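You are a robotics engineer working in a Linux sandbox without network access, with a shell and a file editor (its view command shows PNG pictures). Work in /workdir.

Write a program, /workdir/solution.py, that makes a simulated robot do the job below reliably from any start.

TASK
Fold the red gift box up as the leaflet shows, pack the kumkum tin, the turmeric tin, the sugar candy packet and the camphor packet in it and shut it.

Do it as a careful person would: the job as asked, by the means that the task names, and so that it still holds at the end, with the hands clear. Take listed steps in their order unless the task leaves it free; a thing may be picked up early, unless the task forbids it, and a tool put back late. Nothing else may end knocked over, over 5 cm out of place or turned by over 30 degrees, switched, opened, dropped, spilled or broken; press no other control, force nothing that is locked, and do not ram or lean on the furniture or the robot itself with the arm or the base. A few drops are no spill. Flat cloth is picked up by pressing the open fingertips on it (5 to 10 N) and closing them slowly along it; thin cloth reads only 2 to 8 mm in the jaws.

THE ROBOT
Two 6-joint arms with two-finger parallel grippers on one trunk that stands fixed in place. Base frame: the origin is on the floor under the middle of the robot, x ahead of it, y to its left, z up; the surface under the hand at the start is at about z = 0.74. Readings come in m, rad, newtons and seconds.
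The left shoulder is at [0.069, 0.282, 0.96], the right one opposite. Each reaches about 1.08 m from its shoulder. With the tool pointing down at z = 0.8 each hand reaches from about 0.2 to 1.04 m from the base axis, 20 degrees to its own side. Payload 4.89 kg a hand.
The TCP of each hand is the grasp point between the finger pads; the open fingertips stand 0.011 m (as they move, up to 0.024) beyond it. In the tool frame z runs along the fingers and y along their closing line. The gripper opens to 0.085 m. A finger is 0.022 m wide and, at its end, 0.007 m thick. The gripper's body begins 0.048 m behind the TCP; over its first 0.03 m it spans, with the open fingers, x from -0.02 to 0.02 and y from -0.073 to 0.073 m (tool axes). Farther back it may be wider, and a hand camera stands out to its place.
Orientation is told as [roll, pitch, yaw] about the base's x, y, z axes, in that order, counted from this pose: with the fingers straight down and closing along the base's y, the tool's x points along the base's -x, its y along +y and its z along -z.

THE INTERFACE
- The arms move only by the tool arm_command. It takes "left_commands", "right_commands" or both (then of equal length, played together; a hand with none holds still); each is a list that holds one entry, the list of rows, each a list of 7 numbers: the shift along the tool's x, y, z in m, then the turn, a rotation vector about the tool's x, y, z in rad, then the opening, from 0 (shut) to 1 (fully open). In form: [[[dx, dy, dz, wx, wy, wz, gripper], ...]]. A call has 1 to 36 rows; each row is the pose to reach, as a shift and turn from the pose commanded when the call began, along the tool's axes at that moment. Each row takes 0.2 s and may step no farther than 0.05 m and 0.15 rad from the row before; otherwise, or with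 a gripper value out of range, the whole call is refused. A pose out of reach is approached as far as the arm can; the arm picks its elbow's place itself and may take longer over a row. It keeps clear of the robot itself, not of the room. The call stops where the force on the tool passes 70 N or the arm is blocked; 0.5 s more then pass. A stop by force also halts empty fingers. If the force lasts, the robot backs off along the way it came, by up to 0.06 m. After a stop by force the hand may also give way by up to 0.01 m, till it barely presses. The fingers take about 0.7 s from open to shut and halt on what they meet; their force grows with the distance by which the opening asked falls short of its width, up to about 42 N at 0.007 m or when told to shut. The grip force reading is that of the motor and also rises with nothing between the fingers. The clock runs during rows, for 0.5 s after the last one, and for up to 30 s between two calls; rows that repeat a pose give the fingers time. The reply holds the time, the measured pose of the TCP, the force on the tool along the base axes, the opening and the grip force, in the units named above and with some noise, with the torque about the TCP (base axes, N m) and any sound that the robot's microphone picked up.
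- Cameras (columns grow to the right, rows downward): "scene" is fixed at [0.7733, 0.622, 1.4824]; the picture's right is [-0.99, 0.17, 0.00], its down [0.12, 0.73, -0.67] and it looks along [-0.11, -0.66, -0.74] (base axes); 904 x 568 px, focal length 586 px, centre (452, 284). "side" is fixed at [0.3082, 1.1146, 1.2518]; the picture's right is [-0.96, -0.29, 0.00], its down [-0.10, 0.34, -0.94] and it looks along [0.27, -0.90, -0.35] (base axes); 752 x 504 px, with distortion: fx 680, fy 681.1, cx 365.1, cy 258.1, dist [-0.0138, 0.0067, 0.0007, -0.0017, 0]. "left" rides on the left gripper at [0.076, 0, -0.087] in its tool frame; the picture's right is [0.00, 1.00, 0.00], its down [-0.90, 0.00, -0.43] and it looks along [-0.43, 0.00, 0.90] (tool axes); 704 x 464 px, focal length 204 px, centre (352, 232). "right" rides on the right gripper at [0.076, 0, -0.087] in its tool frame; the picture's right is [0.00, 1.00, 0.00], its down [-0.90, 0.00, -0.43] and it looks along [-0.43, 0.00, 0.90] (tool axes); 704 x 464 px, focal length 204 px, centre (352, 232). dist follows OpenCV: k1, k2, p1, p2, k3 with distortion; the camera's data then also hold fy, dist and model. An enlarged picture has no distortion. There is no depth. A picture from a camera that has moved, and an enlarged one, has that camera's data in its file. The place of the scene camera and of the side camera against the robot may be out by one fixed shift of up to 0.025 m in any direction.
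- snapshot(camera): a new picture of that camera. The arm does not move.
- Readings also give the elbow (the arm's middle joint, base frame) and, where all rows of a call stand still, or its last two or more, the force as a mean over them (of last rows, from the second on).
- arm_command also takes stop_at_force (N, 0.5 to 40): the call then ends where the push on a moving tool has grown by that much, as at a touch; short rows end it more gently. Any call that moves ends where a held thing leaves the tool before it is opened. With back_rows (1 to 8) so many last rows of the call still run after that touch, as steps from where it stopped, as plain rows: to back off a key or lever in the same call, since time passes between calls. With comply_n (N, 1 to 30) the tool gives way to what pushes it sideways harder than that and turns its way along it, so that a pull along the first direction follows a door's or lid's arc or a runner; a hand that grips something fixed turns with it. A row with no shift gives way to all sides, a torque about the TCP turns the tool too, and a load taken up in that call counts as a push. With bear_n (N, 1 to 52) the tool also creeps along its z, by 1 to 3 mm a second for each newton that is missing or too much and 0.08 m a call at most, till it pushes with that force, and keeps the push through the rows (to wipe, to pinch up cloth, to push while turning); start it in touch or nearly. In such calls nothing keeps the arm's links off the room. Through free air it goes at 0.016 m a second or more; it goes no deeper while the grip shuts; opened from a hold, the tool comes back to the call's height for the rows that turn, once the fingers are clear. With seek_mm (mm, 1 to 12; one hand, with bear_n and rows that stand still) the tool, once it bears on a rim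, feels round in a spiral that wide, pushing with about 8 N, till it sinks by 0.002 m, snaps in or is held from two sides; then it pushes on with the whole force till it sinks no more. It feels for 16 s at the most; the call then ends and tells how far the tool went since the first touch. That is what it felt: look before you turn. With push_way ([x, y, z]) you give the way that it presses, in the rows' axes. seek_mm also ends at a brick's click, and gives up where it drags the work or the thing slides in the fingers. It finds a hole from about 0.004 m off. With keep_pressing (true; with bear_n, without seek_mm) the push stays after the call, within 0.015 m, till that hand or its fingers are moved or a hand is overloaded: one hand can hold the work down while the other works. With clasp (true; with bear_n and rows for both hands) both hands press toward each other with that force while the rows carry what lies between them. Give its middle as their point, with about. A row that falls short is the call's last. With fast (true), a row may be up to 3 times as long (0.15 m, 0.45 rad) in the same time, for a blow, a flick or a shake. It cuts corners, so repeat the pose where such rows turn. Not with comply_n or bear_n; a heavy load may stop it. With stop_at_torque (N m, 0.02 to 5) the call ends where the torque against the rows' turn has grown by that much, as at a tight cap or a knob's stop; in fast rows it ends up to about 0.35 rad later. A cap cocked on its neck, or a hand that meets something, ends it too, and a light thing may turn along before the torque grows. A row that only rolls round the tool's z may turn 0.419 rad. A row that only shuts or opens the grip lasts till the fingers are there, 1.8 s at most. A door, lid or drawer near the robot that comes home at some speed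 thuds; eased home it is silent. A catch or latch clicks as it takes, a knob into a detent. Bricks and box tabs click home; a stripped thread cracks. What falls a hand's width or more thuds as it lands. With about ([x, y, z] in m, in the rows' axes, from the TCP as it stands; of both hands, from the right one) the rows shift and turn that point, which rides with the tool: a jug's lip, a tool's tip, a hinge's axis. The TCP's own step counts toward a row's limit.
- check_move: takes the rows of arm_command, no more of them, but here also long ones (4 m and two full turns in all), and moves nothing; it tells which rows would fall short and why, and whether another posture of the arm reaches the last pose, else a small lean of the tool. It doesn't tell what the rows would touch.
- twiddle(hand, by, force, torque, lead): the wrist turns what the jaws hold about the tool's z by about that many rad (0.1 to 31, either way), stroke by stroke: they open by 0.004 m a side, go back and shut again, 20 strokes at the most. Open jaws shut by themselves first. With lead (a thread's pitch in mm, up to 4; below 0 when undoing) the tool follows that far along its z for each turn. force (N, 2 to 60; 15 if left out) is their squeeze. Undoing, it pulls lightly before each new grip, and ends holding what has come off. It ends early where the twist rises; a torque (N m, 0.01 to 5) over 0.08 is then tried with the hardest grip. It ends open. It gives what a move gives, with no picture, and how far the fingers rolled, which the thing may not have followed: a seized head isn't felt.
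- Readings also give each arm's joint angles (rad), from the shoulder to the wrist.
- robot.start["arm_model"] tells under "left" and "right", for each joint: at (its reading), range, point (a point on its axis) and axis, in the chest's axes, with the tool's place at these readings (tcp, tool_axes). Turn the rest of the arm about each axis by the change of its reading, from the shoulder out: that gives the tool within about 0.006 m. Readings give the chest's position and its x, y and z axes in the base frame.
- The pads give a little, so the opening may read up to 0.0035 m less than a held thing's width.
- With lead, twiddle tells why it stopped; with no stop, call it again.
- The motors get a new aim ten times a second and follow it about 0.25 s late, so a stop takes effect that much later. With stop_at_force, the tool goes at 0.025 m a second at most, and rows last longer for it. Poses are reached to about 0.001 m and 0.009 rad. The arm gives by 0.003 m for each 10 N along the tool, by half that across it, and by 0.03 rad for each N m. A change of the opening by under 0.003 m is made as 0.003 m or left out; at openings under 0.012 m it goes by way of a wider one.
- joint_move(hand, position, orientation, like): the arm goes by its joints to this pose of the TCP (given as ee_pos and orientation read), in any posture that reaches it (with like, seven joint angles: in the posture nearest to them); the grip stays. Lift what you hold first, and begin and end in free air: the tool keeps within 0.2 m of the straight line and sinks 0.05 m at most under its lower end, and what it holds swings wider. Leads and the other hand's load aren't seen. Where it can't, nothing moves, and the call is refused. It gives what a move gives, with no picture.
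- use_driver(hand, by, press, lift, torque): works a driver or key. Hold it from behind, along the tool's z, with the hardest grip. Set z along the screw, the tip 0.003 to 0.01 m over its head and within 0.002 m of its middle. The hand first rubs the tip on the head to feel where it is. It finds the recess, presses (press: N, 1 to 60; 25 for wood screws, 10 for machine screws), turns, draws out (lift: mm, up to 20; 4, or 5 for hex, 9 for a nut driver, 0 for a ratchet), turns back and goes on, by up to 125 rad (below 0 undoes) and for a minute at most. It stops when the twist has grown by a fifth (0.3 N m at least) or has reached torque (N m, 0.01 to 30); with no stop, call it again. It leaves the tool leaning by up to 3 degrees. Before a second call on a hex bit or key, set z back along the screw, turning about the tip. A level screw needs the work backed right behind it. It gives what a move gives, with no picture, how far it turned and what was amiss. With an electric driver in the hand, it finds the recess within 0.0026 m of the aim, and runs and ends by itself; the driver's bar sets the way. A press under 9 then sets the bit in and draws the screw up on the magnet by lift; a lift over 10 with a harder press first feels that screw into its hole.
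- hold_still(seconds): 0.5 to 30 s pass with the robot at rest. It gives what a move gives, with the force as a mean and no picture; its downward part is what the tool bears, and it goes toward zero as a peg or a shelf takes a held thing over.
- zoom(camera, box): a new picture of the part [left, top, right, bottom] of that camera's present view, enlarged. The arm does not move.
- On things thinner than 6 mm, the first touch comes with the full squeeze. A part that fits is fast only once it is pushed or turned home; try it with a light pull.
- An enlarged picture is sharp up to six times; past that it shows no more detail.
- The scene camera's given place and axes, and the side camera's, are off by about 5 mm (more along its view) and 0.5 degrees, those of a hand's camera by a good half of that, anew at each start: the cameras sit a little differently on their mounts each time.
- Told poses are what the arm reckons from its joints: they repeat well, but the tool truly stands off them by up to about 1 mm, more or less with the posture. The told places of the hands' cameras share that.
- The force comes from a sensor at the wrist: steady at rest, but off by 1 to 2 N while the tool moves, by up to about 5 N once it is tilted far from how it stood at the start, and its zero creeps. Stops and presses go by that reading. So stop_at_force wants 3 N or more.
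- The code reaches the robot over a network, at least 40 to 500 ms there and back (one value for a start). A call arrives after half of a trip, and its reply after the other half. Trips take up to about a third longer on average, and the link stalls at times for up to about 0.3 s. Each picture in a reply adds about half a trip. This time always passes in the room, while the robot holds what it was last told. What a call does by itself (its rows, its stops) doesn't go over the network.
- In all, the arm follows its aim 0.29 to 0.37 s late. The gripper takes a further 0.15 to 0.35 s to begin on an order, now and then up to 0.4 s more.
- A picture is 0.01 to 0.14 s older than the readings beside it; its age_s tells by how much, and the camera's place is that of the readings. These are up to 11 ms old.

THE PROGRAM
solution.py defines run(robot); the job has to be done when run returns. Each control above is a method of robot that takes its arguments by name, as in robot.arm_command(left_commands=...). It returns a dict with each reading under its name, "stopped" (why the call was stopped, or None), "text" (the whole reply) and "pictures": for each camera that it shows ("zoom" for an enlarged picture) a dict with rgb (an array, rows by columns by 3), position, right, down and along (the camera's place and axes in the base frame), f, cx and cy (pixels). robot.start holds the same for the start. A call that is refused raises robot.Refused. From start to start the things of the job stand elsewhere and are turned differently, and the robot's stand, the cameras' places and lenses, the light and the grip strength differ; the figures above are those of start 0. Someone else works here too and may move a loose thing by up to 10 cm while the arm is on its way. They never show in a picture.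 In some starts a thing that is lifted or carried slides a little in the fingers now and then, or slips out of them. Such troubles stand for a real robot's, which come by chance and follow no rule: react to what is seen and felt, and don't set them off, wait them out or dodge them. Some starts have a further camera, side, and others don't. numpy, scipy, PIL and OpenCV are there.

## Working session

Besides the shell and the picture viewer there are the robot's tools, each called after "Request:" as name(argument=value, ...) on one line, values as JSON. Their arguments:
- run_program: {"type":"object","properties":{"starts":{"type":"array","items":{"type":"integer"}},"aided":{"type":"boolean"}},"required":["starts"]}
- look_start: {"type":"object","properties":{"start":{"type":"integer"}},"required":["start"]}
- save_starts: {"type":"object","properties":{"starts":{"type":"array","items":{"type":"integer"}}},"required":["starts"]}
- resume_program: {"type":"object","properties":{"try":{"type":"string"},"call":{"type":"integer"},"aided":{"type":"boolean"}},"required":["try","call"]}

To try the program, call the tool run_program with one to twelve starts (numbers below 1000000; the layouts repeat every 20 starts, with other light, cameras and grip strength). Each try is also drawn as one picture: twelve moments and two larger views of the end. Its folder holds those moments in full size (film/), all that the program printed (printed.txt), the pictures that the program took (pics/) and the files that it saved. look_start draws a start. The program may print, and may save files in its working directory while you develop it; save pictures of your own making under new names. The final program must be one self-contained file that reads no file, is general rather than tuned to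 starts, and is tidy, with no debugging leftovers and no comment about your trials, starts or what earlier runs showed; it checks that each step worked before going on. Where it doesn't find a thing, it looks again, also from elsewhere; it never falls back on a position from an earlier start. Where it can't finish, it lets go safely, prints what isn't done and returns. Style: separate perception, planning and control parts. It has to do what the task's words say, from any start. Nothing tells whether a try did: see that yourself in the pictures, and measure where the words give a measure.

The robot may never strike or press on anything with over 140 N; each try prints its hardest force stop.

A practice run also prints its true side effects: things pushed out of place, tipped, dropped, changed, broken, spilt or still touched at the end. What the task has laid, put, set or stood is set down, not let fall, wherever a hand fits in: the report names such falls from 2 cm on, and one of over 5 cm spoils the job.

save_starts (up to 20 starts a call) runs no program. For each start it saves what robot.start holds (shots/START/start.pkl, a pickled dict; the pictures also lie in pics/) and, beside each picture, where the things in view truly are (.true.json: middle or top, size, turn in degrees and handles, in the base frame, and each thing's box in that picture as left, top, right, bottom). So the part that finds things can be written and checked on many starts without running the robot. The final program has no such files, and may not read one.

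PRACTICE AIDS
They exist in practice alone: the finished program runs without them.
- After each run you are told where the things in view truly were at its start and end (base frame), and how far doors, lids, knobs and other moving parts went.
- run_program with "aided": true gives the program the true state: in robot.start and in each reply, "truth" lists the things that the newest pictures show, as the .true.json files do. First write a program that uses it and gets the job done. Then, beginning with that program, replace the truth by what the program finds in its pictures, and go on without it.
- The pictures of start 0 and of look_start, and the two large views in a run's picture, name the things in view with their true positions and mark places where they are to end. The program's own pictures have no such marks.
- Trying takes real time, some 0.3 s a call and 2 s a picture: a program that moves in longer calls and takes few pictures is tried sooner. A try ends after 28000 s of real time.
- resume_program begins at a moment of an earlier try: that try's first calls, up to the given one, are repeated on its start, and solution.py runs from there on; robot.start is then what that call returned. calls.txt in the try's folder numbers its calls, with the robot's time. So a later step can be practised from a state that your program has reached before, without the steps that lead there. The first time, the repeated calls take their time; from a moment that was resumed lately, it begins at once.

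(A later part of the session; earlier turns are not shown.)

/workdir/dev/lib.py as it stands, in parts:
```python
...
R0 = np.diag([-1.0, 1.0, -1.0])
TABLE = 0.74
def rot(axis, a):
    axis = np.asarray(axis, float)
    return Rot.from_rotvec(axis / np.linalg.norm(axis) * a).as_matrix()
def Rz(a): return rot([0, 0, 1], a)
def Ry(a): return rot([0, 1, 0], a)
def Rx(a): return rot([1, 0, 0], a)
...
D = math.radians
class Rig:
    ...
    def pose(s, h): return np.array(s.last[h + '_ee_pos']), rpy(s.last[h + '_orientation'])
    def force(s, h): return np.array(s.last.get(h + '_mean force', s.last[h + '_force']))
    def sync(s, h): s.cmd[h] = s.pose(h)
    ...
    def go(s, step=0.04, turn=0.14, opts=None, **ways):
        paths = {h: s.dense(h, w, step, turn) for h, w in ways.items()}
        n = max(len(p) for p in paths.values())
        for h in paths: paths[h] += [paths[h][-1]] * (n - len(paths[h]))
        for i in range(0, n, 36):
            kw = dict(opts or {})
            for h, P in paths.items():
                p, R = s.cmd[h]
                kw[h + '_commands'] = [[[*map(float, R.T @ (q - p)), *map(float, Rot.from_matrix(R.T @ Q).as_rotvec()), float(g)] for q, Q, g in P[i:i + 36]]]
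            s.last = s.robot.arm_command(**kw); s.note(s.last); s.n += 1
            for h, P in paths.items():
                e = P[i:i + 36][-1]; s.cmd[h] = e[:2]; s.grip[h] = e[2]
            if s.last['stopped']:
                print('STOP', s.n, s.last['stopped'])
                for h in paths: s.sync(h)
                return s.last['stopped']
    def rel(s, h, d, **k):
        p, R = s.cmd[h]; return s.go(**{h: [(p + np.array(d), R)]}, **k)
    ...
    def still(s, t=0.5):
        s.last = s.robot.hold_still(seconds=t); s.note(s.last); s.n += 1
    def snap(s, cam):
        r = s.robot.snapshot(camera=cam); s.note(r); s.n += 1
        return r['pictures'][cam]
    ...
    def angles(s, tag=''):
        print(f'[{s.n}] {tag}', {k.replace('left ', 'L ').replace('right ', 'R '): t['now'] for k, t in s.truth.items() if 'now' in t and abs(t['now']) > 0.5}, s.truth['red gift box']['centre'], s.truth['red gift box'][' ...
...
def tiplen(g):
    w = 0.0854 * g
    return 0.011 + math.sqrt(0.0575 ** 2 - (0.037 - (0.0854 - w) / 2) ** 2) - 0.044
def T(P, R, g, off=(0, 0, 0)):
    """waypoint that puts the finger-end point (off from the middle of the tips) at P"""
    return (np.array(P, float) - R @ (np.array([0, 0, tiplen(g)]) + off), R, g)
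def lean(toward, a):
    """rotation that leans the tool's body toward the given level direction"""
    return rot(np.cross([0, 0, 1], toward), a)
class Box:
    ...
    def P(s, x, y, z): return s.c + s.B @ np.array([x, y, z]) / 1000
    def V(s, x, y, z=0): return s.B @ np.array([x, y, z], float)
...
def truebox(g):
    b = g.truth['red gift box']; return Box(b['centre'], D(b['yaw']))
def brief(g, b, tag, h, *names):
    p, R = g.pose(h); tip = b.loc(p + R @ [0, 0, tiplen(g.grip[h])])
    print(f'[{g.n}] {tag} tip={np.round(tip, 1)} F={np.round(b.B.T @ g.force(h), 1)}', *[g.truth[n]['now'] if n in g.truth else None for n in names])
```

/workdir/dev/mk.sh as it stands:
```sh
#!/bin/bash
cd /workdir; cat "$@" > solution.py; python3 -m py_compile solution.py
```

```bash
cd /workdir; cat > dev/e2.py <<'EOF'
def run(robot):
    g = Rig(robot); b = truebox(g)
    Rr = lean(b.V(0.8, 1), D(35)) @ Rz(b.yaw + D(180)) @ R0
    Rl = Rz(b.yaw + D(90)) @ R0
    G = 0.5; half = 0.0854 * G / 2 + 0.0035
    n = b.V(0, 1); t = b.V(1, 0); sx = np.sign((Rl.T @ n)[0]); sy = np.sign((Rl.T @ t)[1])
    offB = (sx * .011, -sy * half, 0)
    def way(y, z, yaw, roll, ph):
        R = lean(-n, D(ph)) @ rot(n, -D(roll)) @ Rz(D(yaw)) @ Rl
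        return T(b.P(-half * 1000, y, z), R, G, offB)
    g.go(right=[T(b.P(10, 0, 150), Rr, 0)], left=[way(-125, 150, 5, 0, 0)])
    g.go(right=[T(b.P(10, 0, 16), Rr, 0)], left=[way(-125, 6, 5, 0, 0)])
    g.rel('right', [0, 0, -0.03], step=.003, opts=dict(stop_at_force=4))
    g.rel('right', [0, 0, -0.011]); g.still(); brief(g, b, 'hold', 'right')
    g.go(left=[way(-125, -0.5, 9, 0, 0)] * 2)
    g.go(left=[way(-113.5, -0.5, 9, 0, 0)] * 2, step=0.004); brief(g, b, 'A in', 'left', 'front wall')
    g.go(left=[way(-113.5, 0.0, 9, 9, 0)] * 2, turn=0.04); brief(g, b, 'A up', 'left', 'front wall')
    g.go(left=[way(-106, 0.0, 9, 9, 0), way(-106, 0.0, -3, 9, 0)], turn=0.05, step=.003); brief(g, b, 'swap', 'left', 'front wall')
    r = 55 - 4.5
    for a in (12, 20, 30, 45):
        ph = min(a, 25); s = 6
        g.go(left=[way(-56.3 - r * math.cos(D(a)) + s * math.sin(D(ph)), r * math.sin(D(a)) - s * math.cos(D(ph)), 0, 9 * max(0, (30 - a) / 30), ph)] * 3, step=0.003, turn=.05); brief(g, b, f'a {a}', 'left', 'front wall')
    for a in (60, 75, 90, 105, 120, 135):
        y = -56.3 - 36 / math.tan(D(a)) - 1.5
        g.go(left=[way(y, 37.5, 0, 0, 25)] * 3, step=0.005); brief(g, b, f'a {a}', 'left', 'front wall')
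        g.go(left=[way(y - 40, 37.5, 0, 0, 25)] * 3, step=0.01); brief(g, b, f'   off', 'left', 'front wall')
    g.still(10); g.snap('left'); g.angles()
EOF
dev/mk.sh dev/lib.py dev/e2.py
```

```text
(no output)
```

Request:
run_program(starts=[8], aided=true)

```text
start 8: the program ran to its end; ended at 71 s after 27 calls; force stops 0; side effects: gift box is still touched; picture: runs/010_start8/film.png
truly, at the start (base frame, m): red gift box middle [0.673, 0.044, 0.741], turned -105.0 degrees; kumkum tin middle [0.829, 0.307, 0.752], turned -103.0 degrees; red gift box inside top [0.677, 0.043, 0.743], turned -105.0 degrees; turmeric tin middle [0.65, 0.378, 0.752], turned 56.0 degrees; sugar candy packet middle [0.759, -0.269, 0.752], turned 164.0 degrees; camphor packet middle [0.803, -0.172, 0.751], turned 57.0 degrees; red gift box left front ear middle [0.624, 0.177, 0.741], turned to -0.0 degrees (shut 90.0, open 0.0); red gift box right inner wall middle [0.625, -0.131, 0.741], turned to 0.0 degrees (shut 90.0, open 0.0); red gift box front wall middle [0.593, 0.067, 0.741], turned to 0.0 degrees (shut 90.0, open 0.0); red gift box right wall top middle [0.633, -0.102, 0.741], turned to 0.0 degrees (shut 90.0, open 0.0); red gift box right front ear middle [0.563, -0.044, 0.741], turned to -0.0 degrees (shut 90.0, open 0.0); red gift box right outer wall middle [0.641, -0.072, 0.741], turned to -0.0 degrees (shut 90.0, open 0.0); red gift box left outer wall middle [0.705, 0.161, 0.741], turned to -0.0 degrees (shut 90.0, open 0.0); red gift box left wall top middle [0.714, 0.191, 0.741], turned to 0.0 degrees (shut 90.0, open 0.0); red gift box left inner wall middle [0.722, 0.22, 0.741], turned to 0.0 degrees (shut 90.0, open 0.0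); red gift box right back ear middle [0.722, -0.088, 0.741], turned to 0.0 degrees (shut 90.0, open 0.0)
truly, at the end (base frame, m): red gift box middle [0.675, 0.044, 0.741], turned -105.0 degrees; kumkum tin middle [0.829, 0.307, 0.752], turned -103.0 degrees; red gift box inside top [0.679, 0.043, 0.743], turned -105.0 degrees; turmeric tin middle [0.65, 0.378, 0.752], turned 56.0 degrees; sugar candy packet middle [0.759, -0.269, 0.752], turned 164.0 degrees; camphor packet middle [0.803, -0.172, 0.751], turned 57.0 degrees; red gift box front wall middle [0.595, 0.066, 0.741], turned to 0.0 degrees (shut 90.0, open 0.0); red gift box back wall middle [0.757, 0.022, 0.742], turned to 0.0 degrees (shut 90.0, open 0.0); red gift box right outer wall middle [0.644, -0.073, 0.742], turned to 0.2 degrees (shut 90.0, open 0.0); red gift box right back ear middle [0.725, -0.089, 0.742], turned to 0.0 degrees (shut 90.0, open 0.0); red gift box right front ear middle [0.565, -0.045, 0.742], turned to 0.0 degrees (shut 90.0, open 0.0); red gift box left front ear middle [0.626, 0.176, 0.742], turned to 0.0 degrees (shut 90.0, open 0.0); red gift box right wall top middle [0.635, -0.102, 0.742], turned to -0.0 degrees (shut 90.0, open 0.0); red gift box left outer wall middle [0.707, 0.161, 0.742], turned to 0.0 degrees (shut 90.0, open 0.0); red gift box left back ear middle [0.786, 0.133, 0.742], turned to 0.0 degrees (shut 90.0, open 0.0); red gift box lid middle [0.836, 0.0, 0.742], turned to -0.0 degrees (shut 90.0, open 0.0)
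truly, parts that move: red gift box left front ear turns from 90 (shut) to 0 (open) degrees: -0 at the start, -0 to -0 on the way, 0 at the end; red gift box right inner wall turns from 90 (shut) to 0 (open) degrees: 0 at the start, 0 to 0 on the way, 0 at the end; red gift box front wall turns from 90 (shut) to 0 (open) degrees: 0 at the start, 0 to 0 on the way, 0 at the end; red gift box right wall top turns from 90 (shut) to 0 (open) degrees: 0 at the start, 0 to 0 on the way, -0 at the end; red gift box right front ear turns from 90 (shut) to 0 (open) degrees: -0 at the start, -0 to -0 on the way, 0 at the end; red gift box right outer wall turns from 90 (shut) to 0 (open) degrees: -0 at the start, -0 to 0.3 on the way, 0.2 at the end; red gift box left outer wall turns from 90 (shut) to 0 (open) degrees: -0 at the start, -0 to 0.1 on the way, 0 at the end; red gift box left wall top turns from 90 (shut) to 0 (open) degrees: 0 at the start, 0 to 0 on the way, 0 at the end
STOP 3 stopped in row 5 (right hand): the force on the tool changed by as much as was asked; the commanded pose now lies on the row's line, as far along as the tool got
[5] hold tip=[ 9.4 -0.1  7.1] F=[ 1.9 -5.7 24.8]
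[7] A in tip=[   1.8 -124.1   -0.1] F=[ -0.2 -10.2   2.7] 0.0
[8] A up tip=[   0.8 -120.1    5. ] F=[ 0.  -0.1 -0.2] 0.0
[9] swap tip=[  -1.2 -118.2    5.3] F=[0.7 0.9 1.8] 0.0
[10] a 12 tip=[   0.3 -114.9    4.2] F=[-0.1  0.3  0.1] 0.0
[11] a 20 tip=[  -0.3 -111.9    9.2] F=[-0.5  0.2  0.3] 0.0
[12] a 30 tip=[   0.5 -106.8   15.8] F=[-0.7  0.4 -0.5] 0.0
[13] a 45 tip=[  0.2 -99.3  26.1] F=[-0.2 -0.1 -0.3] 0.0
[14] a 60 tip=[ -0.2 -88.1  33.1] F=[-0.1  0.4 -0.4] 0.0
[15]    off tip=[  -0.4 -127.8   33. ] F=[-0.6  0.7 -0.2] 0.0
[16] a 75 tip=[ -0.3 -77.1  32.6] F=[-0.6 -0.   0.1] 0.0
[17]    off tip=[   0.1 -116.9   33.3] F=[-0.9  0.1  0.4] 0.0
[18] a 90 tip=[  0.1 -67.4  32.9] F=[-0.5 -0.1 -0. ] 0.0
[19]    off tip=[  -0.  -107.1   32.5] F=[-0.1  0.2 -0.2] 0.0
[20] a 105 tip=[ -0.4 -57.9  32.4] F=[-0.3 -0.1  0.2] 0.0
[21]    off tip=[ -0.2 -97.8  32.4] F=[-0.6  0.7 -0.2] 0.0
[22] a 120 tip=[  0.5 -46.9  33.2] F=[-0.4  0.5  0.2] 0.0
[23]    off tip=[  0.1 -86.5  33.2] F=[-0.7 -0.  -0.3] 0.0
[24] a 135 tip=[  0.2 -31.6  33.2] F=[-0.4 -0.2 -0.4] 0.0
[25]    off tip=[  0.1 -71.4  32.7] F=[-0.6  0.2 -0.4] 0.0
[27]  {} [0.675, 0.044, 0.741] -105.0 0
```

```bash
cd /workdir; cat > dev/e3.py <<'EOF'
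def run(robot):
    g = Rig(robot)
    P = np.array([0.56, 0.32, TABLE])
    g.go(left=[T(P + [0, 0, .1], R0, 0)])
    for name, R, G, off, in [('v0', R0, 0, (0, 0, 0)), ('v1', R0, 1, (0, 0, 0)), ('v.5', R0, .5, (0, 0, 0)),
                      ('x20', Ry(D(20)) @ R0, 0, (-.011, 0, 0)), ('x45', Ry(D(45)) @ R0, 0, (-.011, 0, 0)),
                      ('y20', Rx(D(-20)) @ R0, 0, (0, .007, 0)), ('y45', Rx(D(-45)) @ R0, 0, (0, .007, 0))]:
        g.go(left=[T(P + [0, 0, .025], R, G, off)] * 4)
        g.go(left=[T(P + [0, 0, .003], R, G, off)] * 3); f0 = g.force('left')
        out = []
        for z in (0.5, -1, -2.5, -4, -7):
            g.go(left=[T(P + [0, 0, z / 1000], R, G, off)] * 3)
            p, Q = g.pose('left'); tip = p + Q @ (np.array([0, 0, tiplen(G)]) + off)
            out.append((round((tip[2] - TABLE) * 1000, 1), round(g.force('left')[2] - f0[2], 1)))
        print(name, ' '.join(f'{a}:{b}' for a, b in out), g.last['left_grip_width'])
        g.rel('left', [0, 0, .03])
EOF
dev/mk.sh dev/lib.py dev/e3.py
```

```text
(no output)
```

Request:
run_program(starts=[8])

```text
start 8: the program ran to its end; ended at 93 s after 57 calls; force stops 0; side effects: none; picture: runs/011_start8/film.png
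truly, at the start (base frame, m): red gift box middle [0.673, 0.044, 0.741], turned -105.0 degrees; kumkum tin middle [0.829, 0.307, 0.752], turned -103.0 degrees; red gift box inside top [0.677, 0.043, 0.743], turned -105.0 degrees; turmeric tin middle [0.65, 0.378, 0.752], turned 56.0 degrees; sugar candy packet middle [0.759, -0.269, 0.752], turned 164.0 degrees; camphor packet middle [0.803, -0.172, 0.751], turned 57.0 degrees; red gift box left front ear middle [0.624, 0.177, 0.741], turned to -0.0 degrees (shut 90.0, open 0.0); red gift box right inner wall middle [0.625, -0.131, 0.741], turned to 0.0 degrees (shut 90.0, open 0.0); red gift box front wall middle [0.593, 0.067, 0.741], turned to 0.0 degrees (shut 90.0, open 0.0); red gift box right wall top middle [0.633, -0.102, 0.741], turned to 0.0 degrees (shut 90.0, open 0.0); red gift box right front ear middle [0.563, -0.044, 0.741], turned to -0.0 degrees (shut 90.0, open 0.0); red gift box right outer wall middle [0.641, -0.072, 0.741], turned to -0.0 degrees (shut 90.0, open 0.0); red gift box left outer wall middle [0.705, 0.161, 0.741], turned to -0.0 degrees (shut 90.0, open 0.0); red gift box left wall top middle [0.714, 0.191, 0.741], turned to 0.0 degrees (shut 90.0, open 0.0); red gift box left inner wall middle [0.722, 0.22, 0.741], turned to 0.0 degrees (shut 90.0, open 0.0); red gift box right back ear middle [0.722, -0.088, 0.741], turned to 0.0 degrees (shut 90.0, open 0.0)
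truly, at the end (base frame, m): red gift box middle [0.673, 0.044, 0.741], turned -105.0 degrees; kumkum tin middle [0.829, 0.307, 0.752], turned -103.0 degrees; red gift box inside top [0.677, 0.043, 0.743], turned -105.0 degrees; turmeric tin middle [0.65, 0.378, 0.752], turned 56.0 degrees; sugar candy packet middle [0.759, -0.269, 0.752], turned 164.0 degrees; camphor packet middle [0.803, -0.172, 0.751], turned 57.0 degrees; red gift box left front ear middle [0.624, 0.177, 0.741], turned to -0.0 degrees (shut 90.0, open 0.0); red gift box left inner wall middle [0.722, 0.22, 0.741], turned to 0.0 degrees (shut 90.0, open 0.0); red gift box left wall top middle [0.714, 0.191, 0.741], turned to 0.0 degrees (shut 90.0, open 0.0); red gift box left outer wall middle [0.705, 0.161, 0.741], turned to -0.0 degrees (shut 90.0, open 0.0); red gift box front wall middle [0.593, 0.067, 0.741], turned to 0.0 degrees (shut 90.0, open 0.0); red gift box left back ear middle [0.783, 0.133, 0.741], turned to 0.0 degrees (shut 90.0, open 0.0); red gift box right inner wall middle [0.625, -0.131, 0.741], turned to 0.0 degrees (shut 90.0, open 0.0); red gift box right wall top middle [0.633, -0.102, 0.741], turned to 0.0 degrees (shut 90.0, open 0.0); red gift box right front ear middle [0.563, -0.044, 0.741], turned to -0.0 degrees (shut 90.0, open 0.0); red gift box right outer wall middle [0.641, -0.072, 0.741], turned to -0.0 degrees (shut 90.0, open 0.0)
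truly, parts that move: red gift box left front ear turns from 90 (shut) to 0 (open) degrees: -0 at the start, -0 to -0 on the way, -0 at the end; red gift box right inner wall turns from 90 (shut) to 0 (open) degrees: 0 at the start, 0 to 0 on the way, 0 at the end; red gift box front wall turns from 90 (shut) to 0 (open) degrees: 0 at the start, 0 to 0 on the way, 0 at the end; red gift box right wall top turns from 90 (shut) to 0 (open) degrees: 0 at the start, 0 to 0 on the way, 0 at the end; red gift box right front ear turns from 90 (shut) to 0 (open) degrees: -0 at the start, -0 to -0 on the way, -0 at the end; red gift box right outer wall turns from 90 (shut) to 0 (open) degrees: -0 at the start, -0 to -0 on the way, -0 at the end; red gift box left outer wall turns from 90 (shut) to 0 (open) degrees: -0 at the start, -0 to -0 on the way, -0 at the end; red gift box left wall top turns from 90 (shut) to 0 (open) degrees: 0 at the start, 0 to 0 on the way, 0 at the end
v0 1.0:0.5 -1.2:0.2 -1.3:2.6 -1.3:7.8 -1.3:13.6 0.0
v1 1.0:0.2 -0.9:0.8 -1.2:2.9 -1.3:8.3 -1.3:13.8 0.0857
v.5 0.9:-0.0 -1.2:0.2 -1.3:2.6 -1.4:7.7 -1.4:13.7 0.0432
x20 0.3:0.1 -0.7:0.0 -0.9:2.5 -1.0:8.7 -1.0:17.1 0.0
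x45 0.2:0.3 -0.6:0.4 -0.7:5.8 -0.7:9.1 -0.6:17.8 0.0
y20 0.2:0.5 -0.8:0.4 -2.0:2.1 -2.0:5.9 -2.1:14.0 0.0
y45 0.4:0.1 -0.8:-0.3 -2.4:1.8 -2.4:6.7 -2.4:17.0 0.0
```

```bash
cd /workdir; sed -i 's/    return 0.011 + math.sqrt/    return 0.0097 + math.sqrt/' dev/lib.py; cat > dev/e2.py <<'EOF'
def run(robot):
    g = Rig(robot); b = truebox(g)
    Rr = lean(b.V(0.8, 1), D(35)) @ Rz(b.yaw + D(180)) @ R0
    Rl = Rz(b.yaw + D(90)) @ R0
    n = b.V(0, 1); X = -25
    g.go(right=[T(b.P(-15, 0, 150), Rr, 0)], left=[T(b.P(X, -135, 150), Rl, 0)])
    g.go(right=[T(b.P(-15, 0, 16), Rr, 0)], left=[T(b.P(X, -135, 20), Rl, 0)])
    g.rel('right', [0, 0, -0.03], step=.003, opts=dict(stop_at_force=4))
    g.rel('right', [0, 0, -0.013]); g.still(); brief(g, b, 'hold', 'right')
    for name, yaw, ph, pre, G in [('side', 0, 0, 5, 0), ('side yaw', 9, 0, 5, 0), ('side out', 0, 3, 5, 0), ('back', -90, 0, 5, 0), ('back out', -90, 5, 5, 0), ('back yaw', -83, 0, 5, 0)]:
        R = lean(-n, D(ph)) @ Rz(D(yaw)) @ Rl
        z0 = -0.5 + (11 if abs(yaw) < 45 else 5) * math.sin(D(ph))
        g.go(left=[T(b.P(X, -135, 20), R, G)]); g.go(left=[T(b.P(X, -128 + (0 if abs(yaw) < 45 else 6), z0), R, G)] * 2)
        g.rel('left', n * .02, step=.002, opts=dict(stop_at_force=3))
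        g.rel('left', n * pre / 1000); p0 = g.cmd['left'][0]; out = []
        for h in (0, 2, 4, 6, 8, 10, 12, 15, 18):
            g.go(left=[(p0 + n * (55 - math.sqrt(55 ** 2 - h * h)) / 1000 + [0, 0, h / 1000], R)] * 3)
            F = b.B.T @ g.force('left'); out.append(f"{h}:{g.truth['front wall']['now']}({-F[1]:.0f},{-F[2]:.1f})")
            if h > 3 and g.truth['front wall']['now'] < .5: break
        print(name, *out)
        g.rel('left', -n * .02); g.snap('left'); print('  rest', g.truth['front wall']['now'])
        if g.truth['front wall']['now'] > 1:
            g.go(left=[T(b.P(X, -135, 30), Rl, 0), T(b.P(X, -95, 30), Rl, 0), T(b.P(X, -95, 2), Rl, 0), T(b.P(X, -95, 30), Rl, 0)], step=.015)
EOF
sed -i "s/print('STOP', s.n, s.last\['stopped'\])/'as much as was asked' in s.last['stopped'] or print('STOP', s.n, s.last['stopped'])/" dev/lib.py; dev/mk.sh dev/lib.py dev/e2.py
```

```text
(no output)
```

Request:
run_program(starts=[8], aided=true)

```text
start 8: the program ran to its end; ended at 138 s after 95 calls; force stops 0; side effects: gift box is still touched; picture: runs/012_start8/film.png
truly, at the start (base frame, m): red gift box middle [0.673, 0.044, 0.741], turned -105.0 degrees; kumkum tin middle [0.829, 0.307, 0.752], turned -103.0 degrees; red gift box inside top [0.677, 0.043, 0.743], turned -105.0 degrees; turmeric tin middle [0.65, 0.378, 0.752], turned 56.0 degrees; sugar candy packet middle [0.759, -0.269, 0.752], turned 164.0 degrees; camphor packet middle [0.803, -0.172, 0.751], turned 57.0 degrees; red gift box left front ear middle [0.624, 0.177, 0.741], turned to -0.0 degrees (shut 90.0, open 0.0); red gift box right inner wall middle [0.625, -0.131, 0.741], turned to 0.0 degrees (shut 90.0, open 0.0); red gift box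 front wall middle [0.593, 0.067, 0.741], turned to 0.0 degrees (shut 90.0, open 0.0); red gift box right wall top middle [0.633, -0.102, 0.741], turned to 0.0 degrees (shut 90.0, open 0.0); red gift box right front ear middle [0.563, -0.044, 0.741], turned to -0.0 degrees (shut 90.0, open 0.0); red gift box right outer wall middle [0.641, -0.072, 0.741], turned to -0.0 degrees (shut 90.0, open 0.0); red gift box left outer wall middle [0.705, 0.161, 0.741], turned to -0.0 degrees (shut 90.0, open 0.0); red gift box left wall top middle [0.714, 0.191, 0.741], turned to 0.0 degrees (shut 90.0, open 0.0); red gift box left inner wall middle [0.722, 0.22, 0.741], turned to 0.0 degrees (shut 90.0, open 0.0); red gift box right back ear middle [0.722, -0.088, 0.741], turned to 0.0 degrees (shut 90.0, open 0.0)
truly, at the end (base frame, m): red gift box middle [0.677, 0.044, 0.741], turned -106.0 degrees; kumkum tin middle [0.829, 0.307, 0.752], turned -103.0 degrees; red gift box inside top [0.681, 0.042, 0.743], turned -106.0 degrees; turmeric tin middle [0.65, 0.378, 0.752], turned 56.0 degrees; sugar candy packet middle [0.759, -0.269, 0.752], turned 164.0 degrees; camphor packet middle [0.803, -0.172, 0.751], turned 57.0 degrees; red gift box front wall middle [0.597, 0.066, 0.742], turned to 0.7 degrees (shut 90.0, open 0.0); red gift box back wall middle [0.758, 0.021, 0.741], turned to 0.0 degrees (shut 90.0, open 0.0); red gift box left front ear middle [0.629, 0.176, 0.742], turned to 0.0 degrees (shut 90.0, open 0.0); red gift box left outer wall middle [0.71, 0.16, 0.741], turned to 0.0 degrees (shut 90.0, open 0.0); red gift box right outer wall middle [0.644, -0.073, 0.741], turned to 0.0 degrees (shut 90.0, open 0.0); red gift box left back ear middle [0.788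, 0.131, 0.742], turned to 0.0 degrees (shut 90.0, open 0.0); red gift box right back ear middle [0.725, -0.089, 0.742], turned to 0.0 degrees (shut 90.0, open 0.0); red gift box left wall top middle [0.719, 0.19, 0.741], turned to -0.0 degrees (shut 90.0, open 0.0); red gift box right front ear middle [0.566, -0.044, 0.742], turned to -0.0 degrees (shut 90.0, open 0.0); red gift box right wall top middle [0.636, -0.103, 0.741], turned to 0.0 degrees (shut 90.0, open 0.0)
truly, parts that move: red gift box left front ear turns from 90 (shut) to 0 (open) degrees: -0 at the start, -0 to -0 on the way, 0 at the end; red gift box right inner wall turns from 90 (shut) to 0 (open) degrees: 0 at the start, 0 to 0 on the way, 0 at the end; red gift box front wall turns from 90 (shut) to 0 (open) degrees: 0 at the start, 0 to 3.7 on the way, 0.7 at the end; red gift box right wall top turns from 90 (shut) to 0 (open) degrees: 0 at the start, 0 to 0 on the way, 0 at the end; red gift box right front ear turns from 90 (shut) to 0 (open) degrees: -0 at the start, -0 to -0 on the way, -0 at the end; red gift box right outer wall turns from 90 (shut) to 0 (open) degrees: -0 at the start, -0 to -0 on the way, 0 at the end; red gift box left outer wall turns from 90 (shut) to 0 (open) degrees: -0 at the start, -0 to -0 on the way, 0 at the end; red gift box left wall top turns from 90 (shut) to 0 (open) degrees: 0 at the start, 0 to 0 on the way, -0 at the end
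[5] hold tip=[-15.2   0.2   8.2] F=[ 2.7 -6.9 28.2]
side 0:0.0(4,-1.9) 2:1.0(3,1.1) 4:2.7(2,1.8) 6:3.7(3,1.1) 8:0.8(1,0.9) 10:0.8(-0,0.9) 12:0.8(-0,0.6) 15:0.8(-0,0.7) 18:0.8(-0,0.5)
  rest 0.8
side yaw 0:0.8(1,-2.8) 2:0.8(-0,-0.0) 4:0.8(-0,0.1) 6:0.8(-0,0.0) 8:0.8(-0,0.2) 10:0.8(-0,0.2) 12:0.8(0,0.2) 15:0.8(-0,0.6) 18:0.8(-0,0.4)
  rest 0.8
side out 0:0.8(1,-2.7) 2:0.7(0,0.2) 4:0.7(-0,0.1) 6:0.7(0,0.7) 8:0.7(-0,0.8) 10:0.7(0,0.6) 12:0.7(0,0.1) 15:0.7(0,0.5) 18:0.7(-0,0.4)
  rest 0.7
back 0:0.7(2,-3.3) 2:0.7(-0,-0.3) 4:0.7(-0,0.6) 6:0.7(0,0.3) 8:0.7(0,0.6) 10:0.7(0,0.6) 12:0.7(-0,0.8) 15:0.7(-0,0.2) 18:0.7(1,0.6)
  rest 0.7
back out 0:0.7(2,-3.1) 2:0.7(0,-0.2) 4:0.7(0,0.3) 6:0.7(-0,0.0) 8:0.7(-0,0.1) 10:0.7(-0,-0.0) 12:0.7(-0,0.1) 15:0.7(0,0.4) 18:0.7(0,0.2)
  rest 0.7
back yaw 0:0.7(4,-6.4) 2:0.7(0,-0.6) 4:0.7(0,0.3) 6:0.7(0,-0.1) 8:0.7(-0,-0.1) 10:0.7(-0,0.5) 12:0.7(-0,0.2) 15:0.7(-0,0.9) 18:0.7(-0,0.7)
  rest 0.7
```

```bash
cd /workdir; cat > dev/e2.py <<'EOF'
def run(robot):
    g = Rig(robot); b = truebox(g)
    Rr = lean(b.V(0.8, 1), D(35)) @ Rz(b.yaw + D(180)) @ R0
    Rl = Rz(b.yaw + D(90)) @ R0
    n = b.V(0, 1); X = -25
    g.go(right=[T(b.P(-15, 0, 150), Rr, 0)], left=[T(b.P(X, -135, 150), Rl, 0)])
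    g.go(right=[T(b.P(-15, 0, 16), Rr, 0)], left=[T(b.P(X, -135, 20), Rl, 0)])
    g.rel('right', [0, 0, -0.03], step=.003, opts=dict(stop_at_force=4))
    g.rel('right', [0, 0, -0.013]); g.still(); brief(g, b, 'hold', 'right')
    for name, yaw, ph, pre, G in [('side', 0, 0, 10, 0), ('side yaw', 9, 0, 10, 0), ('back', -90, 0, 10, 0), ('back out', -90, 5, 10, 0), ('side', 0, 0, 15, 0)]:
        R = lean(-n, D(ph)) @ Rz(D(yaw)) @ Rl
        z0 = 0.0 + (11 if abs(yaw) < 45 else 5) * math.sin(D(ph))
        g.go(left=[T(b.P(X, -135, 20), R, G)]); g.go(left=[T(b.P(X, -126 + (0 if abs(yaw) < 45 else 6), z0), R, G)] * 2)
        o = dict(bear_n=pre, push_way=list(map(float, R.T @ n)))
        g.go(left=[g.cmd['left']] * 8, opts=o); brief(g, b, 'bear', 'left')
        if name == 'side yaw': print([l for l in g.last['text'].split('\n') if ':' not in l or 'bear' in l or 'push' in l])
        out = []
        for h in (3, 3, 3, 3, 3, 3, 3, 3):
            p0 = g.cmd['left'][0]
            g.go(left=[(p0 + [0, 0, h / 1000], R)] * 2, step=0.001, opts=o)
            F = b.B.T @ g.force('left'); out.append(f"{g.truth['front wall']['now']}({-F[1]:.0f},{-F[2]:.1f})")
            if len(out) > 1 and g.truth['front wall']['now'] < 1.5: break
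        print(name, *out)
        g.sync('left'); g.rel('left', -n * .03 + [0, 0, .005]); g.sync('left'); g.snap('left'); print('  rest', g.truth['front wall']['now'])
        if g.truth['front wall']['now'] > 1:
            g.go(left=[T(b.P(X, -135, 40), Rl, 0), T(b.P(X, -95, 40), Rl, 0), T(b.P(X, -95, 2), Rl, 0), T(b.P(X, -95, 30), Rl, 0)], step=.015)
EOF
dev/mk.sh dev/lib.py dev/e2.py
```

```text
(no output)
```

Request:
run_program(starts=[8], aided=true)

```text
start 8: the program ran to its end; ended at 101 s after 59 calls; force stops 0; side effects: gift box is still touched; picture: runs/013_start8/film.png
truly, at the start (base frame, m): red gift box middle [0.673, 0.044, 0.741], turned -105.0 degrees; kumkum tin middle [0.829, 0.307, 0.752], turned -103.0 degrees; red gift box inside top [0.677, 0.043, 0.743], turned -105.0 degrees; turmeric tin middle [0.65, 0.378, 0.752], turned 56.0 degrees; sugar candy packet middle [0.759, -0.269, 0.752], turned 164.0 degrees; camphor packet middle [0.803, -0.172, 0.751], turned 57.0 degrees; red gift box left front ear middle [0.624, 0.177, 0.741], turned to -0.0 degrees (shut 90.0, open 0.0); red gift box right inner wall middle [0.625, -0.131, 0.741], turned to 0.0 degrees (shut 90.0, open 0.0); red gift box front wall middle [0.593, 0.067, 0.741], turned to 0.0 degrees (shut 90.0, open 0.0); red gift box right wall top middle [0.633, -0.102, 0.741], turned to 0.0 degrees (shut 90.0, open 0.0); red gift box right front ear middle [0.563, -0.044, 0.741], turned to -0.0 degrees (shut 90.0, open 0.0); red gift box right outer wall middle [0.641, -0.072, 0.741], turned to -0.0 degrees (shut 90.0, open 0.0); red gift box left outer wall middle [0.705, 0.161, 0.741], turned to -0.0 degrees (shut 90.0, open 0.0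); red gift box left wall top middle [0.714, 0.191, 0.741], turned to 0.0 degrees (shut 90.0, open 0.0); red gift box left inner wall middle [0.722, 0.22, 0.741], turned to 0.0 degrees (shut 90.0, open 0.0); red gift box right back ear middle [0.722, -0.088, 0.741], turned to 0.0 degrees (shut 90.0, open 0.0)
truly, at the end (base frame, m): red gift box middle [0.679, 0.043, 0.741], turned -106.0 degrees; kumkum tin middle [0.829, 0.307, 0.752], turned -103.0 degrees; red gift box inside top [0.682, 0.042, 0.743], turned -106.0 degrees; turmeric tin middle [0.65, 0.378, 0.752], turned 56.0 degrees; sugar candy packet middle [0.759, -0.269, 0.752], turned 164.0 degrees; camphor packet middle [0.803, -0.172, 0.751], turned 57.0 degrees; red gift box front wall middle [0.598, 0.066, 0.744], turned to 5.3 degrees (shut 90.0, open 0.0); red gift box back wall middle [0.759, 0.02, 0.742], turned to 0.0 degrees (shut 90.0, open 0.0); red gift box left front ear middle [0.631, 0.176, 0.744], turned to 0.0 degrees (shut 90.0, open 0.0); red gift box left outer wall middle [0.712, 0.159, 0.742], turned to 0.0 degrees (shut 90.0, open 0.0); red gift box right outer wall middle [0.645, -0.073, 0.742], turned to 0.3 degrees (shut 90.0, open 0.0); red gift box left back ear middle [0.79, 0.13, 0.742], turned to 0.1 degrees (shut 90.0, open 0.0); red gift box right back ear middle [0.726, -0.09, 0.742], turned to 0.0 degrees (shut 90.0, open 0.0); red gift box left wall top middle [0.721, 0.189, 0.742], turned to -0.0 degrees (shut 90.0, open 0.0); red gift box right front ear middle [0.567, -0.045, 0.744], turned to 0.0 degrees (shut 90.0, open 0.0); red gift box lid middle [0.839, -0.003, 0.742], turned to -0.0 degrees (shut 90.0, open 0.0)
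truly, parts that move: red gift box left front ear turns from 90 (shut) to 0 (open) degrees: -0 at the start, -0 to -0 on the way, 0 at the end; red gift box right inner wall turns from 90 (shut) to 0 (open) degrees: 0 at the start, 0 to 0 on the way, 0 at the end; red gift box front wall turns from 90 (shut) to 0 (open) degrees: 0 at the start, 0 to 23.3 on the way, 5.3 at the end; red gift box right wall top turns from 90 (shut) to 0 (open) degrees: 0 at the start, 0 to 0 on the way, 0 at the end; red gift box right front ear turns from 90 (shut) to 0 (open) degrees: -0 at the start, -0 to -0 on the way, 0 at the end; red gift box right outer wall turns from 90 (shut) to 0 (open) degrees: -0 at the start, -0 to 0.3 on the way, 0.3 at the end; red gift box left outer wall turns from 90 (shut) to 0 (open) degrees: -0 at the start, -0 to -0 on the way, 0 at the end; red gift box left wall top turns from 90 (shut) to 0 (open) degrees: 0 at the start, 0 to 0 on the way, -0 at the end
[5] hold tip=[-15.4  -0.2   8.1] F=[ 2.9 -6.7 28.1]
[8] bear tip=[ -25.6 -121.     0.3] F=[-0.6 -7.   1.7]
side 1.9(10,0.8) 4.5(10,1.6) 8.2(10,1.7) 10.7(8,2.7) 12.2(9,2.8) 0.1(0,0.6)
  rest 0.1
[19] bear tip=[ -24.8 -120.2   -0.1] F=[ 0.3 -5.5  2.8]
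[]
side yaw 1.5(10,0.7) 4.3(10,0.9) 7.4(9,1.8) 10.4(8,2.9) 11.7(9,0.3) 0.1(1,0.8)
  rest 0.1
[30] bear tip=[ -25.1 -113.3   -0.2] F=[-0.5 -6.3  3.2]
back 0.9(10,-0.0) 3.6(10,1.3) 6.6(10,1.9) 10.0(10,2.3) 13.5(10,1.8) 0.1(0,0.2)
  rest 0.1
[41] bear tip=[ -25.4 -108.     2.5] F=[-0.2 -2.2  4.1]
back out 0.0(0,0.1) 0.0(0,0.5)
  rest 0.0
[48] bear tip=[ -25.7 -117.7   -0. ] F=[ -1.5 -10.2   2.8]
side 1.2(14,0.7) 3.8(14,1.2) 6.6(14,1.4) 10.3(13,1.8) 13.4(14,1.6) 16.7(14,0.9) 20.3(13,1.0) 23.3(14,0.3)
  rest 5.9
```

```bash
cd /workdir; cat > dev/e2.py <<'EOF'
def run(robot):
    g = Rig(robot); b = truebox(g)
    Rr = lean(b.V(1, 0.8), D(35)) @ Rz(b.yaw + D(180)) @ R0
    Rl = Rz(b.yaw + D(90)) @ R0
    n = b.V(0, 1); X = -25
    g.go(right=[T(b.P(-10, 10, 150), Rr, 0)], left=[T(b.P(X, -135, 150), Rl, 0)])
    g.go(right=[T(b.P(-10, 10, 16), Rr, 0)], left=[T(b.P(X, -135, 20), Rl, 0)])
    g.rel('right', [0, 0, -0.03], step=.003, opts=dict(stop_at_force=4))
    g.rel('right', b.V(-.002, -.005, -0.013)); g.still(); brief(g, b, 'hold', 'right')
    R = Rl
    g.go(left=[T(b.P(X, -125, 0), R, 0)] * 2)
    o = dict(bear_n=17, push_way=list(map(float, R.T @ n)))
    g.go(left=[g.cmd['left']] * 8, opts=o)
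    g.rel('left', [0, 0, .033], step=.0015, opts=o); brief(g, b, 'lift', 'left', 'front wall')
    g.sync('left'); g.rel('left', -n * .04); g.sync('left'); brief(g, b, 'off', 'left', 'front wall')
    R = lean(b.V(0, -1), D(22)) @ Rl; off = (np.sign((R.T @ b.V(0, 1))[0]) * 0.011, 0, 0)
    g.go(left=[T(b.P(X, -125, 12), R, 0, off)])
    g.go(left=[T(b.P(X, -104, 12), R, 0, off), T(b.P(X, -88, 25), R, 0, off)], step=.004); brief(g, b, 're', 'left', 'front wall')
    for a in (60, 75, 90, 105, 120, 135, 145):
        z = 36 if a < 125 else 28
        y = -56.3 - z / math.tan(D(a)) - 1.5
        g.go(left=[T(b.P(X, y, z + 1.5), R, 0, off)] * 3, step=0.005); brief(g, b, f'a {a}', 'left', 'front wall')
        g.go(left=[T(b.P(X, min(y - 35, -85), z + 1.5), R, 0, off)] * 3, step=0.01); brief(g, b, f'   off', 'left', 'front wall')
    g.still(10); g.snap('left'); g.angles(); g.still(30); g.snap('left'); g.angles()
EOF
dev/mk.sh dev/lib.py dev/e2.py
```

```text
(no output)
```

Request:
run_program(starts=[8], aided=true)

```text
start 8: the program ran to its end; ended at 107 s after 29 calls; force stops 0; side effects: gift box is still touched; picture: runs/014_start8/film.png
truly, at the start (base frame, m): red gift box middle [0.673, 0.044, 0.741], turned -105.0 degrees; kumkum tin middle [0.829, 0.307, 0.752], turned -103.0 degrees; red gift box inside top [0.677, 0.043, 0.743], turned -105.0 degrees; turmeric tin middle [0.65, 0.378, 0.752], turned 56.0 degrees; sugar candy packet middle [0.759, -0.269, 0.752], turned 164.0 degrees; camphor packet middle [0.803, -0.172, 0.751], turned 57.0 degrees; red gift box left front ear middle [0.624, 0.177, 0.741], turned to -0.0 degrees (shut 90.0, open 0.0); red gift box right inner wall middle [0.625, -0.131, 0.741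], turned to 0.0 degrees (shut 90.0, open 0.0); red gift box front wall middle [0.593, 0.067, 0.741], turned to 0.0 degrees (shut 90.0, open 0.0); red gift box right wall top middle [0.633, -0.102, 0.741], turned to 0.0 degrees (shut 90.0, open 0.0); red gift box right front ear middle [0.563, -0.044, 0.741], turned to -0.0 degrees (shut 90.0, open 0.0); red gift box right outer wall middle [0.641, -0.072, 0.741], turned to -0.0 degrees (shut 90.0, open 0.0); red gift box left outer wall middle [0.705, 0.161, 0.741], turned to -0.0 degrees (shut 90.0, open 0.0); red gift box left wall top middle [0.714, 0.191, 0.741], turned to 0.0 degrees (shut 90.0, open 0.0); red gift box left inner wall middle [0.722, 0.22, 0.741], turned to 0.0 degrees (shut 90.0, open 0.0); red gift box right back ear middle [0.722, -0.088, 0.741], turned to 0.0 degrees (shut 90.0, open 0.0)
truly, at the end (base frame, m): red gift box middle [0.677, 0.045, 0.741], turned -106.0 degrees; kumkum tin middle [0.829, 0.307, 0.752], turned -103.0 degrees; red gift box inside top [0.68, 0.044, 0.743], turned -106.0 degrees; turmeric tin middle [0.65, 0.378, 0.752], turned 56.0 degrees; sugar candy packet middle [0.759, -0.269, 0.752], turned 164.0 degrees; camphor packet middle [0.803, -0.172, 0.751], turned 57.0 degrees; red gift box front wall middle [0.597, 0.069, 0.748], turned to 13.0 degrees (shut 90.0, open 0.0); red gift box back wall middle [0.757, 0.022, 0.742], turned to 0.1 degrees (shut 90.0, open 0.0); red gift box left front ear middle [0.63, 0.178, 0.747], turned to 0.0 degrees (shut 90.0, open 0.0); red gift box right outer wall middle [0.643, -0.071, 0.742], turned to 0.8 degrees (shut 90.0, open 0.0); red gift box left outer wall middle [0.71, 0.162, 0.742], turned to 0.1 degrees (shut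 90.0, open 0.0); red gift box right back ear middle [0.724, -0.088, 0.742], turned to 0.0 degrees (shut 90.0, open 0.0); red gift box left back ear middle [0.788, 0.132, 0.742], turned to 0.2 degrees (shut 90.0, open 0.0); red gift box right front ear middle [0.566, -0.042, 0.747], turned to 0.0 degrees (shut 90.0, open 0.0); red gift box right wall top middle [0.634, -0.1, 0.742], turned to -0.1 degrees (shut 90.0, open 0.0); red gift box left wall top middle [0.719, 0.191, 0.742], turned to -0.0 degrees (shut 90.0, open 0.0)
truly, parts that move: red gift box left front ear turns from 90 (shut) to 0 (open) degrees: -0 at the start, -0 to 0.1 on the way, 0 at the end; red gift box right inner wall turns from 90 (shut) to 0 (open) degrees: 0 at the start, 0 to 0 on the way, 0 at the end; red gift box front wall turns from 90 (shut) to 0 (open) degrees: 0 at the start, 0 to 34.1 on the way, 13 at the end; red gift box right wall top turns from 90 (shut) to 0 (open) degrees: 0 at the start, -0.1 to 0 on the way, -0.1 at the end; red gift box right front ear turns from 90 (shut) to 0 (open) degrees: -0 at the start, -0 to -0 on the way, 0 at the end; red gift box right outer wall turns from 90 (shut) to 0 (open) degrees: -0 at the start, -0 to 0.9 on the way, 0.8 at the end; red gift box left outer wall turns from 90 (shut) to 0 (open) degrees: -0 at the start, -0 to 0.2 on the way, 0.1 at the end; red gift box left wall top turns from 90 (shut) to 0 (open) degrees: 0 at the start, 0 to 0 on the way, -0 at the end
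[5] hold tip=[-10.1   9.8   8.9] F=[ 6.1  3.9 26. ]
[8] lift tip=[ -25.2 -110.3   33.1] F=[-0.3 -8.9  0.5] 34.1
[9] off tip=[ -25.1 -147.2   33.1] F=[-0.1  0.2 -0.2] 11.7
[11] re tip=[-25.1 -98.3  21. ] F=[ 0.3 -0.6 -0.5] 13.1
[12] a 60 tip=[-25.  -88.2  33.1] F=[-0.6  0.1 -0. ] 13.1
[13]    off tip=[ -25.1 -123.7   33.2] F=[-0.3  0.2 -0.1] 13.1
[14] a 75 tip=[-24.7 -77.2  32.8] F=[-0.6 -0.1  0.3] 13.1
[15]    off tip=[ -25.1 -111.8   33.2] F=[-0.5 -0.  -0.4] 13.1
[16] a 90 tip=[-25.2 -68.2  33.5] F=[-0.6 -0.3 -0. ] 13.1
[17]    off tip=[ -25.  -102.8   33.1] F=[-0.7  0.5 -0.2] 13.1
[18] a 105 tip=[-24.9 -58.2  32.9] F=[-0.3 -0.4 -0.1] 13.1
[19]    off tip=[-25.  -94.6  33.4] F=[-0.3 -0.1 -0. ] 13.1
[20] a 120 tip=[-25.2 -47.   33.1] F=[-0.7 -0.3 -0.2] 13.1
[21]    off tip=[-24.8 -95.   33.5] F=[-0.2  0.3  0.2] 13.1
[22] a 135 tip=[-25.3 -39.8  25.3] F=[-0.7 -0.2 -0.6] 13.1
[23]    off tip=[-24.8 -95.1  25. ] F=[-0.6 -0.  -0.1] 13.1
[24] a 145 tip=[-25.3 -27.6  24.9] F=[-1.1  0.4 -0.1] 13.1
[25]    off tip=[-25.1 -94.9  25.2] F=[-0.2  0.1 -0.1] 13.1
[27]  {'front wall': 13.1, 'R outer wall': 0.9} [0.677, 0.045, 0.741] -106.0 0
[29]  {'front wall': 13.0, 'R outer wall': 0.8} [0.677, 0.045, 0.741] -106.0 0
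```

```bash
cd /workdir; cat > dev/e4.py <<'EOF'
def run(robot):
    g = Rig(robot); b = truebox(g)
    Rl = Rz(b.yaw + D(90)) @ R0
    n = b.V(0, 1); X = -25
    def W(y, z, ph):
        R = lean(b.V(0, -1), D(ph)) @ Rl; return T(b.P(X, y, z), R, 0, (np.sign((R.T @ b.V(0, 1))[0]) * 0.011, 0, 0))
    g.go(left=[W(-125, 6, 10)])
    g.go(left=[W(-106, 6, 10), W(-99, 17, 22), W(-88, 28, 22)], step=.004, turn=.05); brief(g, b, 're', 'left', 'front wall')
    for a in (60, 75, 90, 105, 120, 135, 145):
        z = 36 if a < 125 else 28
        y = -56.3 - z / math.tan(D(a)) - 1.5
        g.go(left=[W(y, z + 1.5, 22)] * 3, step=0.005); brief(g, b, f'a {a}', 'left', 'front wall')
        g.go(left=[W(-56.3 - 25 / math.tan(D(a - 45)) - 5, 25, 22)] * 3, step=0.01); brief(g, b, f'   off', 'left', 'front wall')
    g.still(10); g.snap('left'); g.angles(); g.still(30); g.snap('left'); g.angles()
EOF
dev/mk.sh dev/lib.py dev/e4.py
```

```text
(no output)
```

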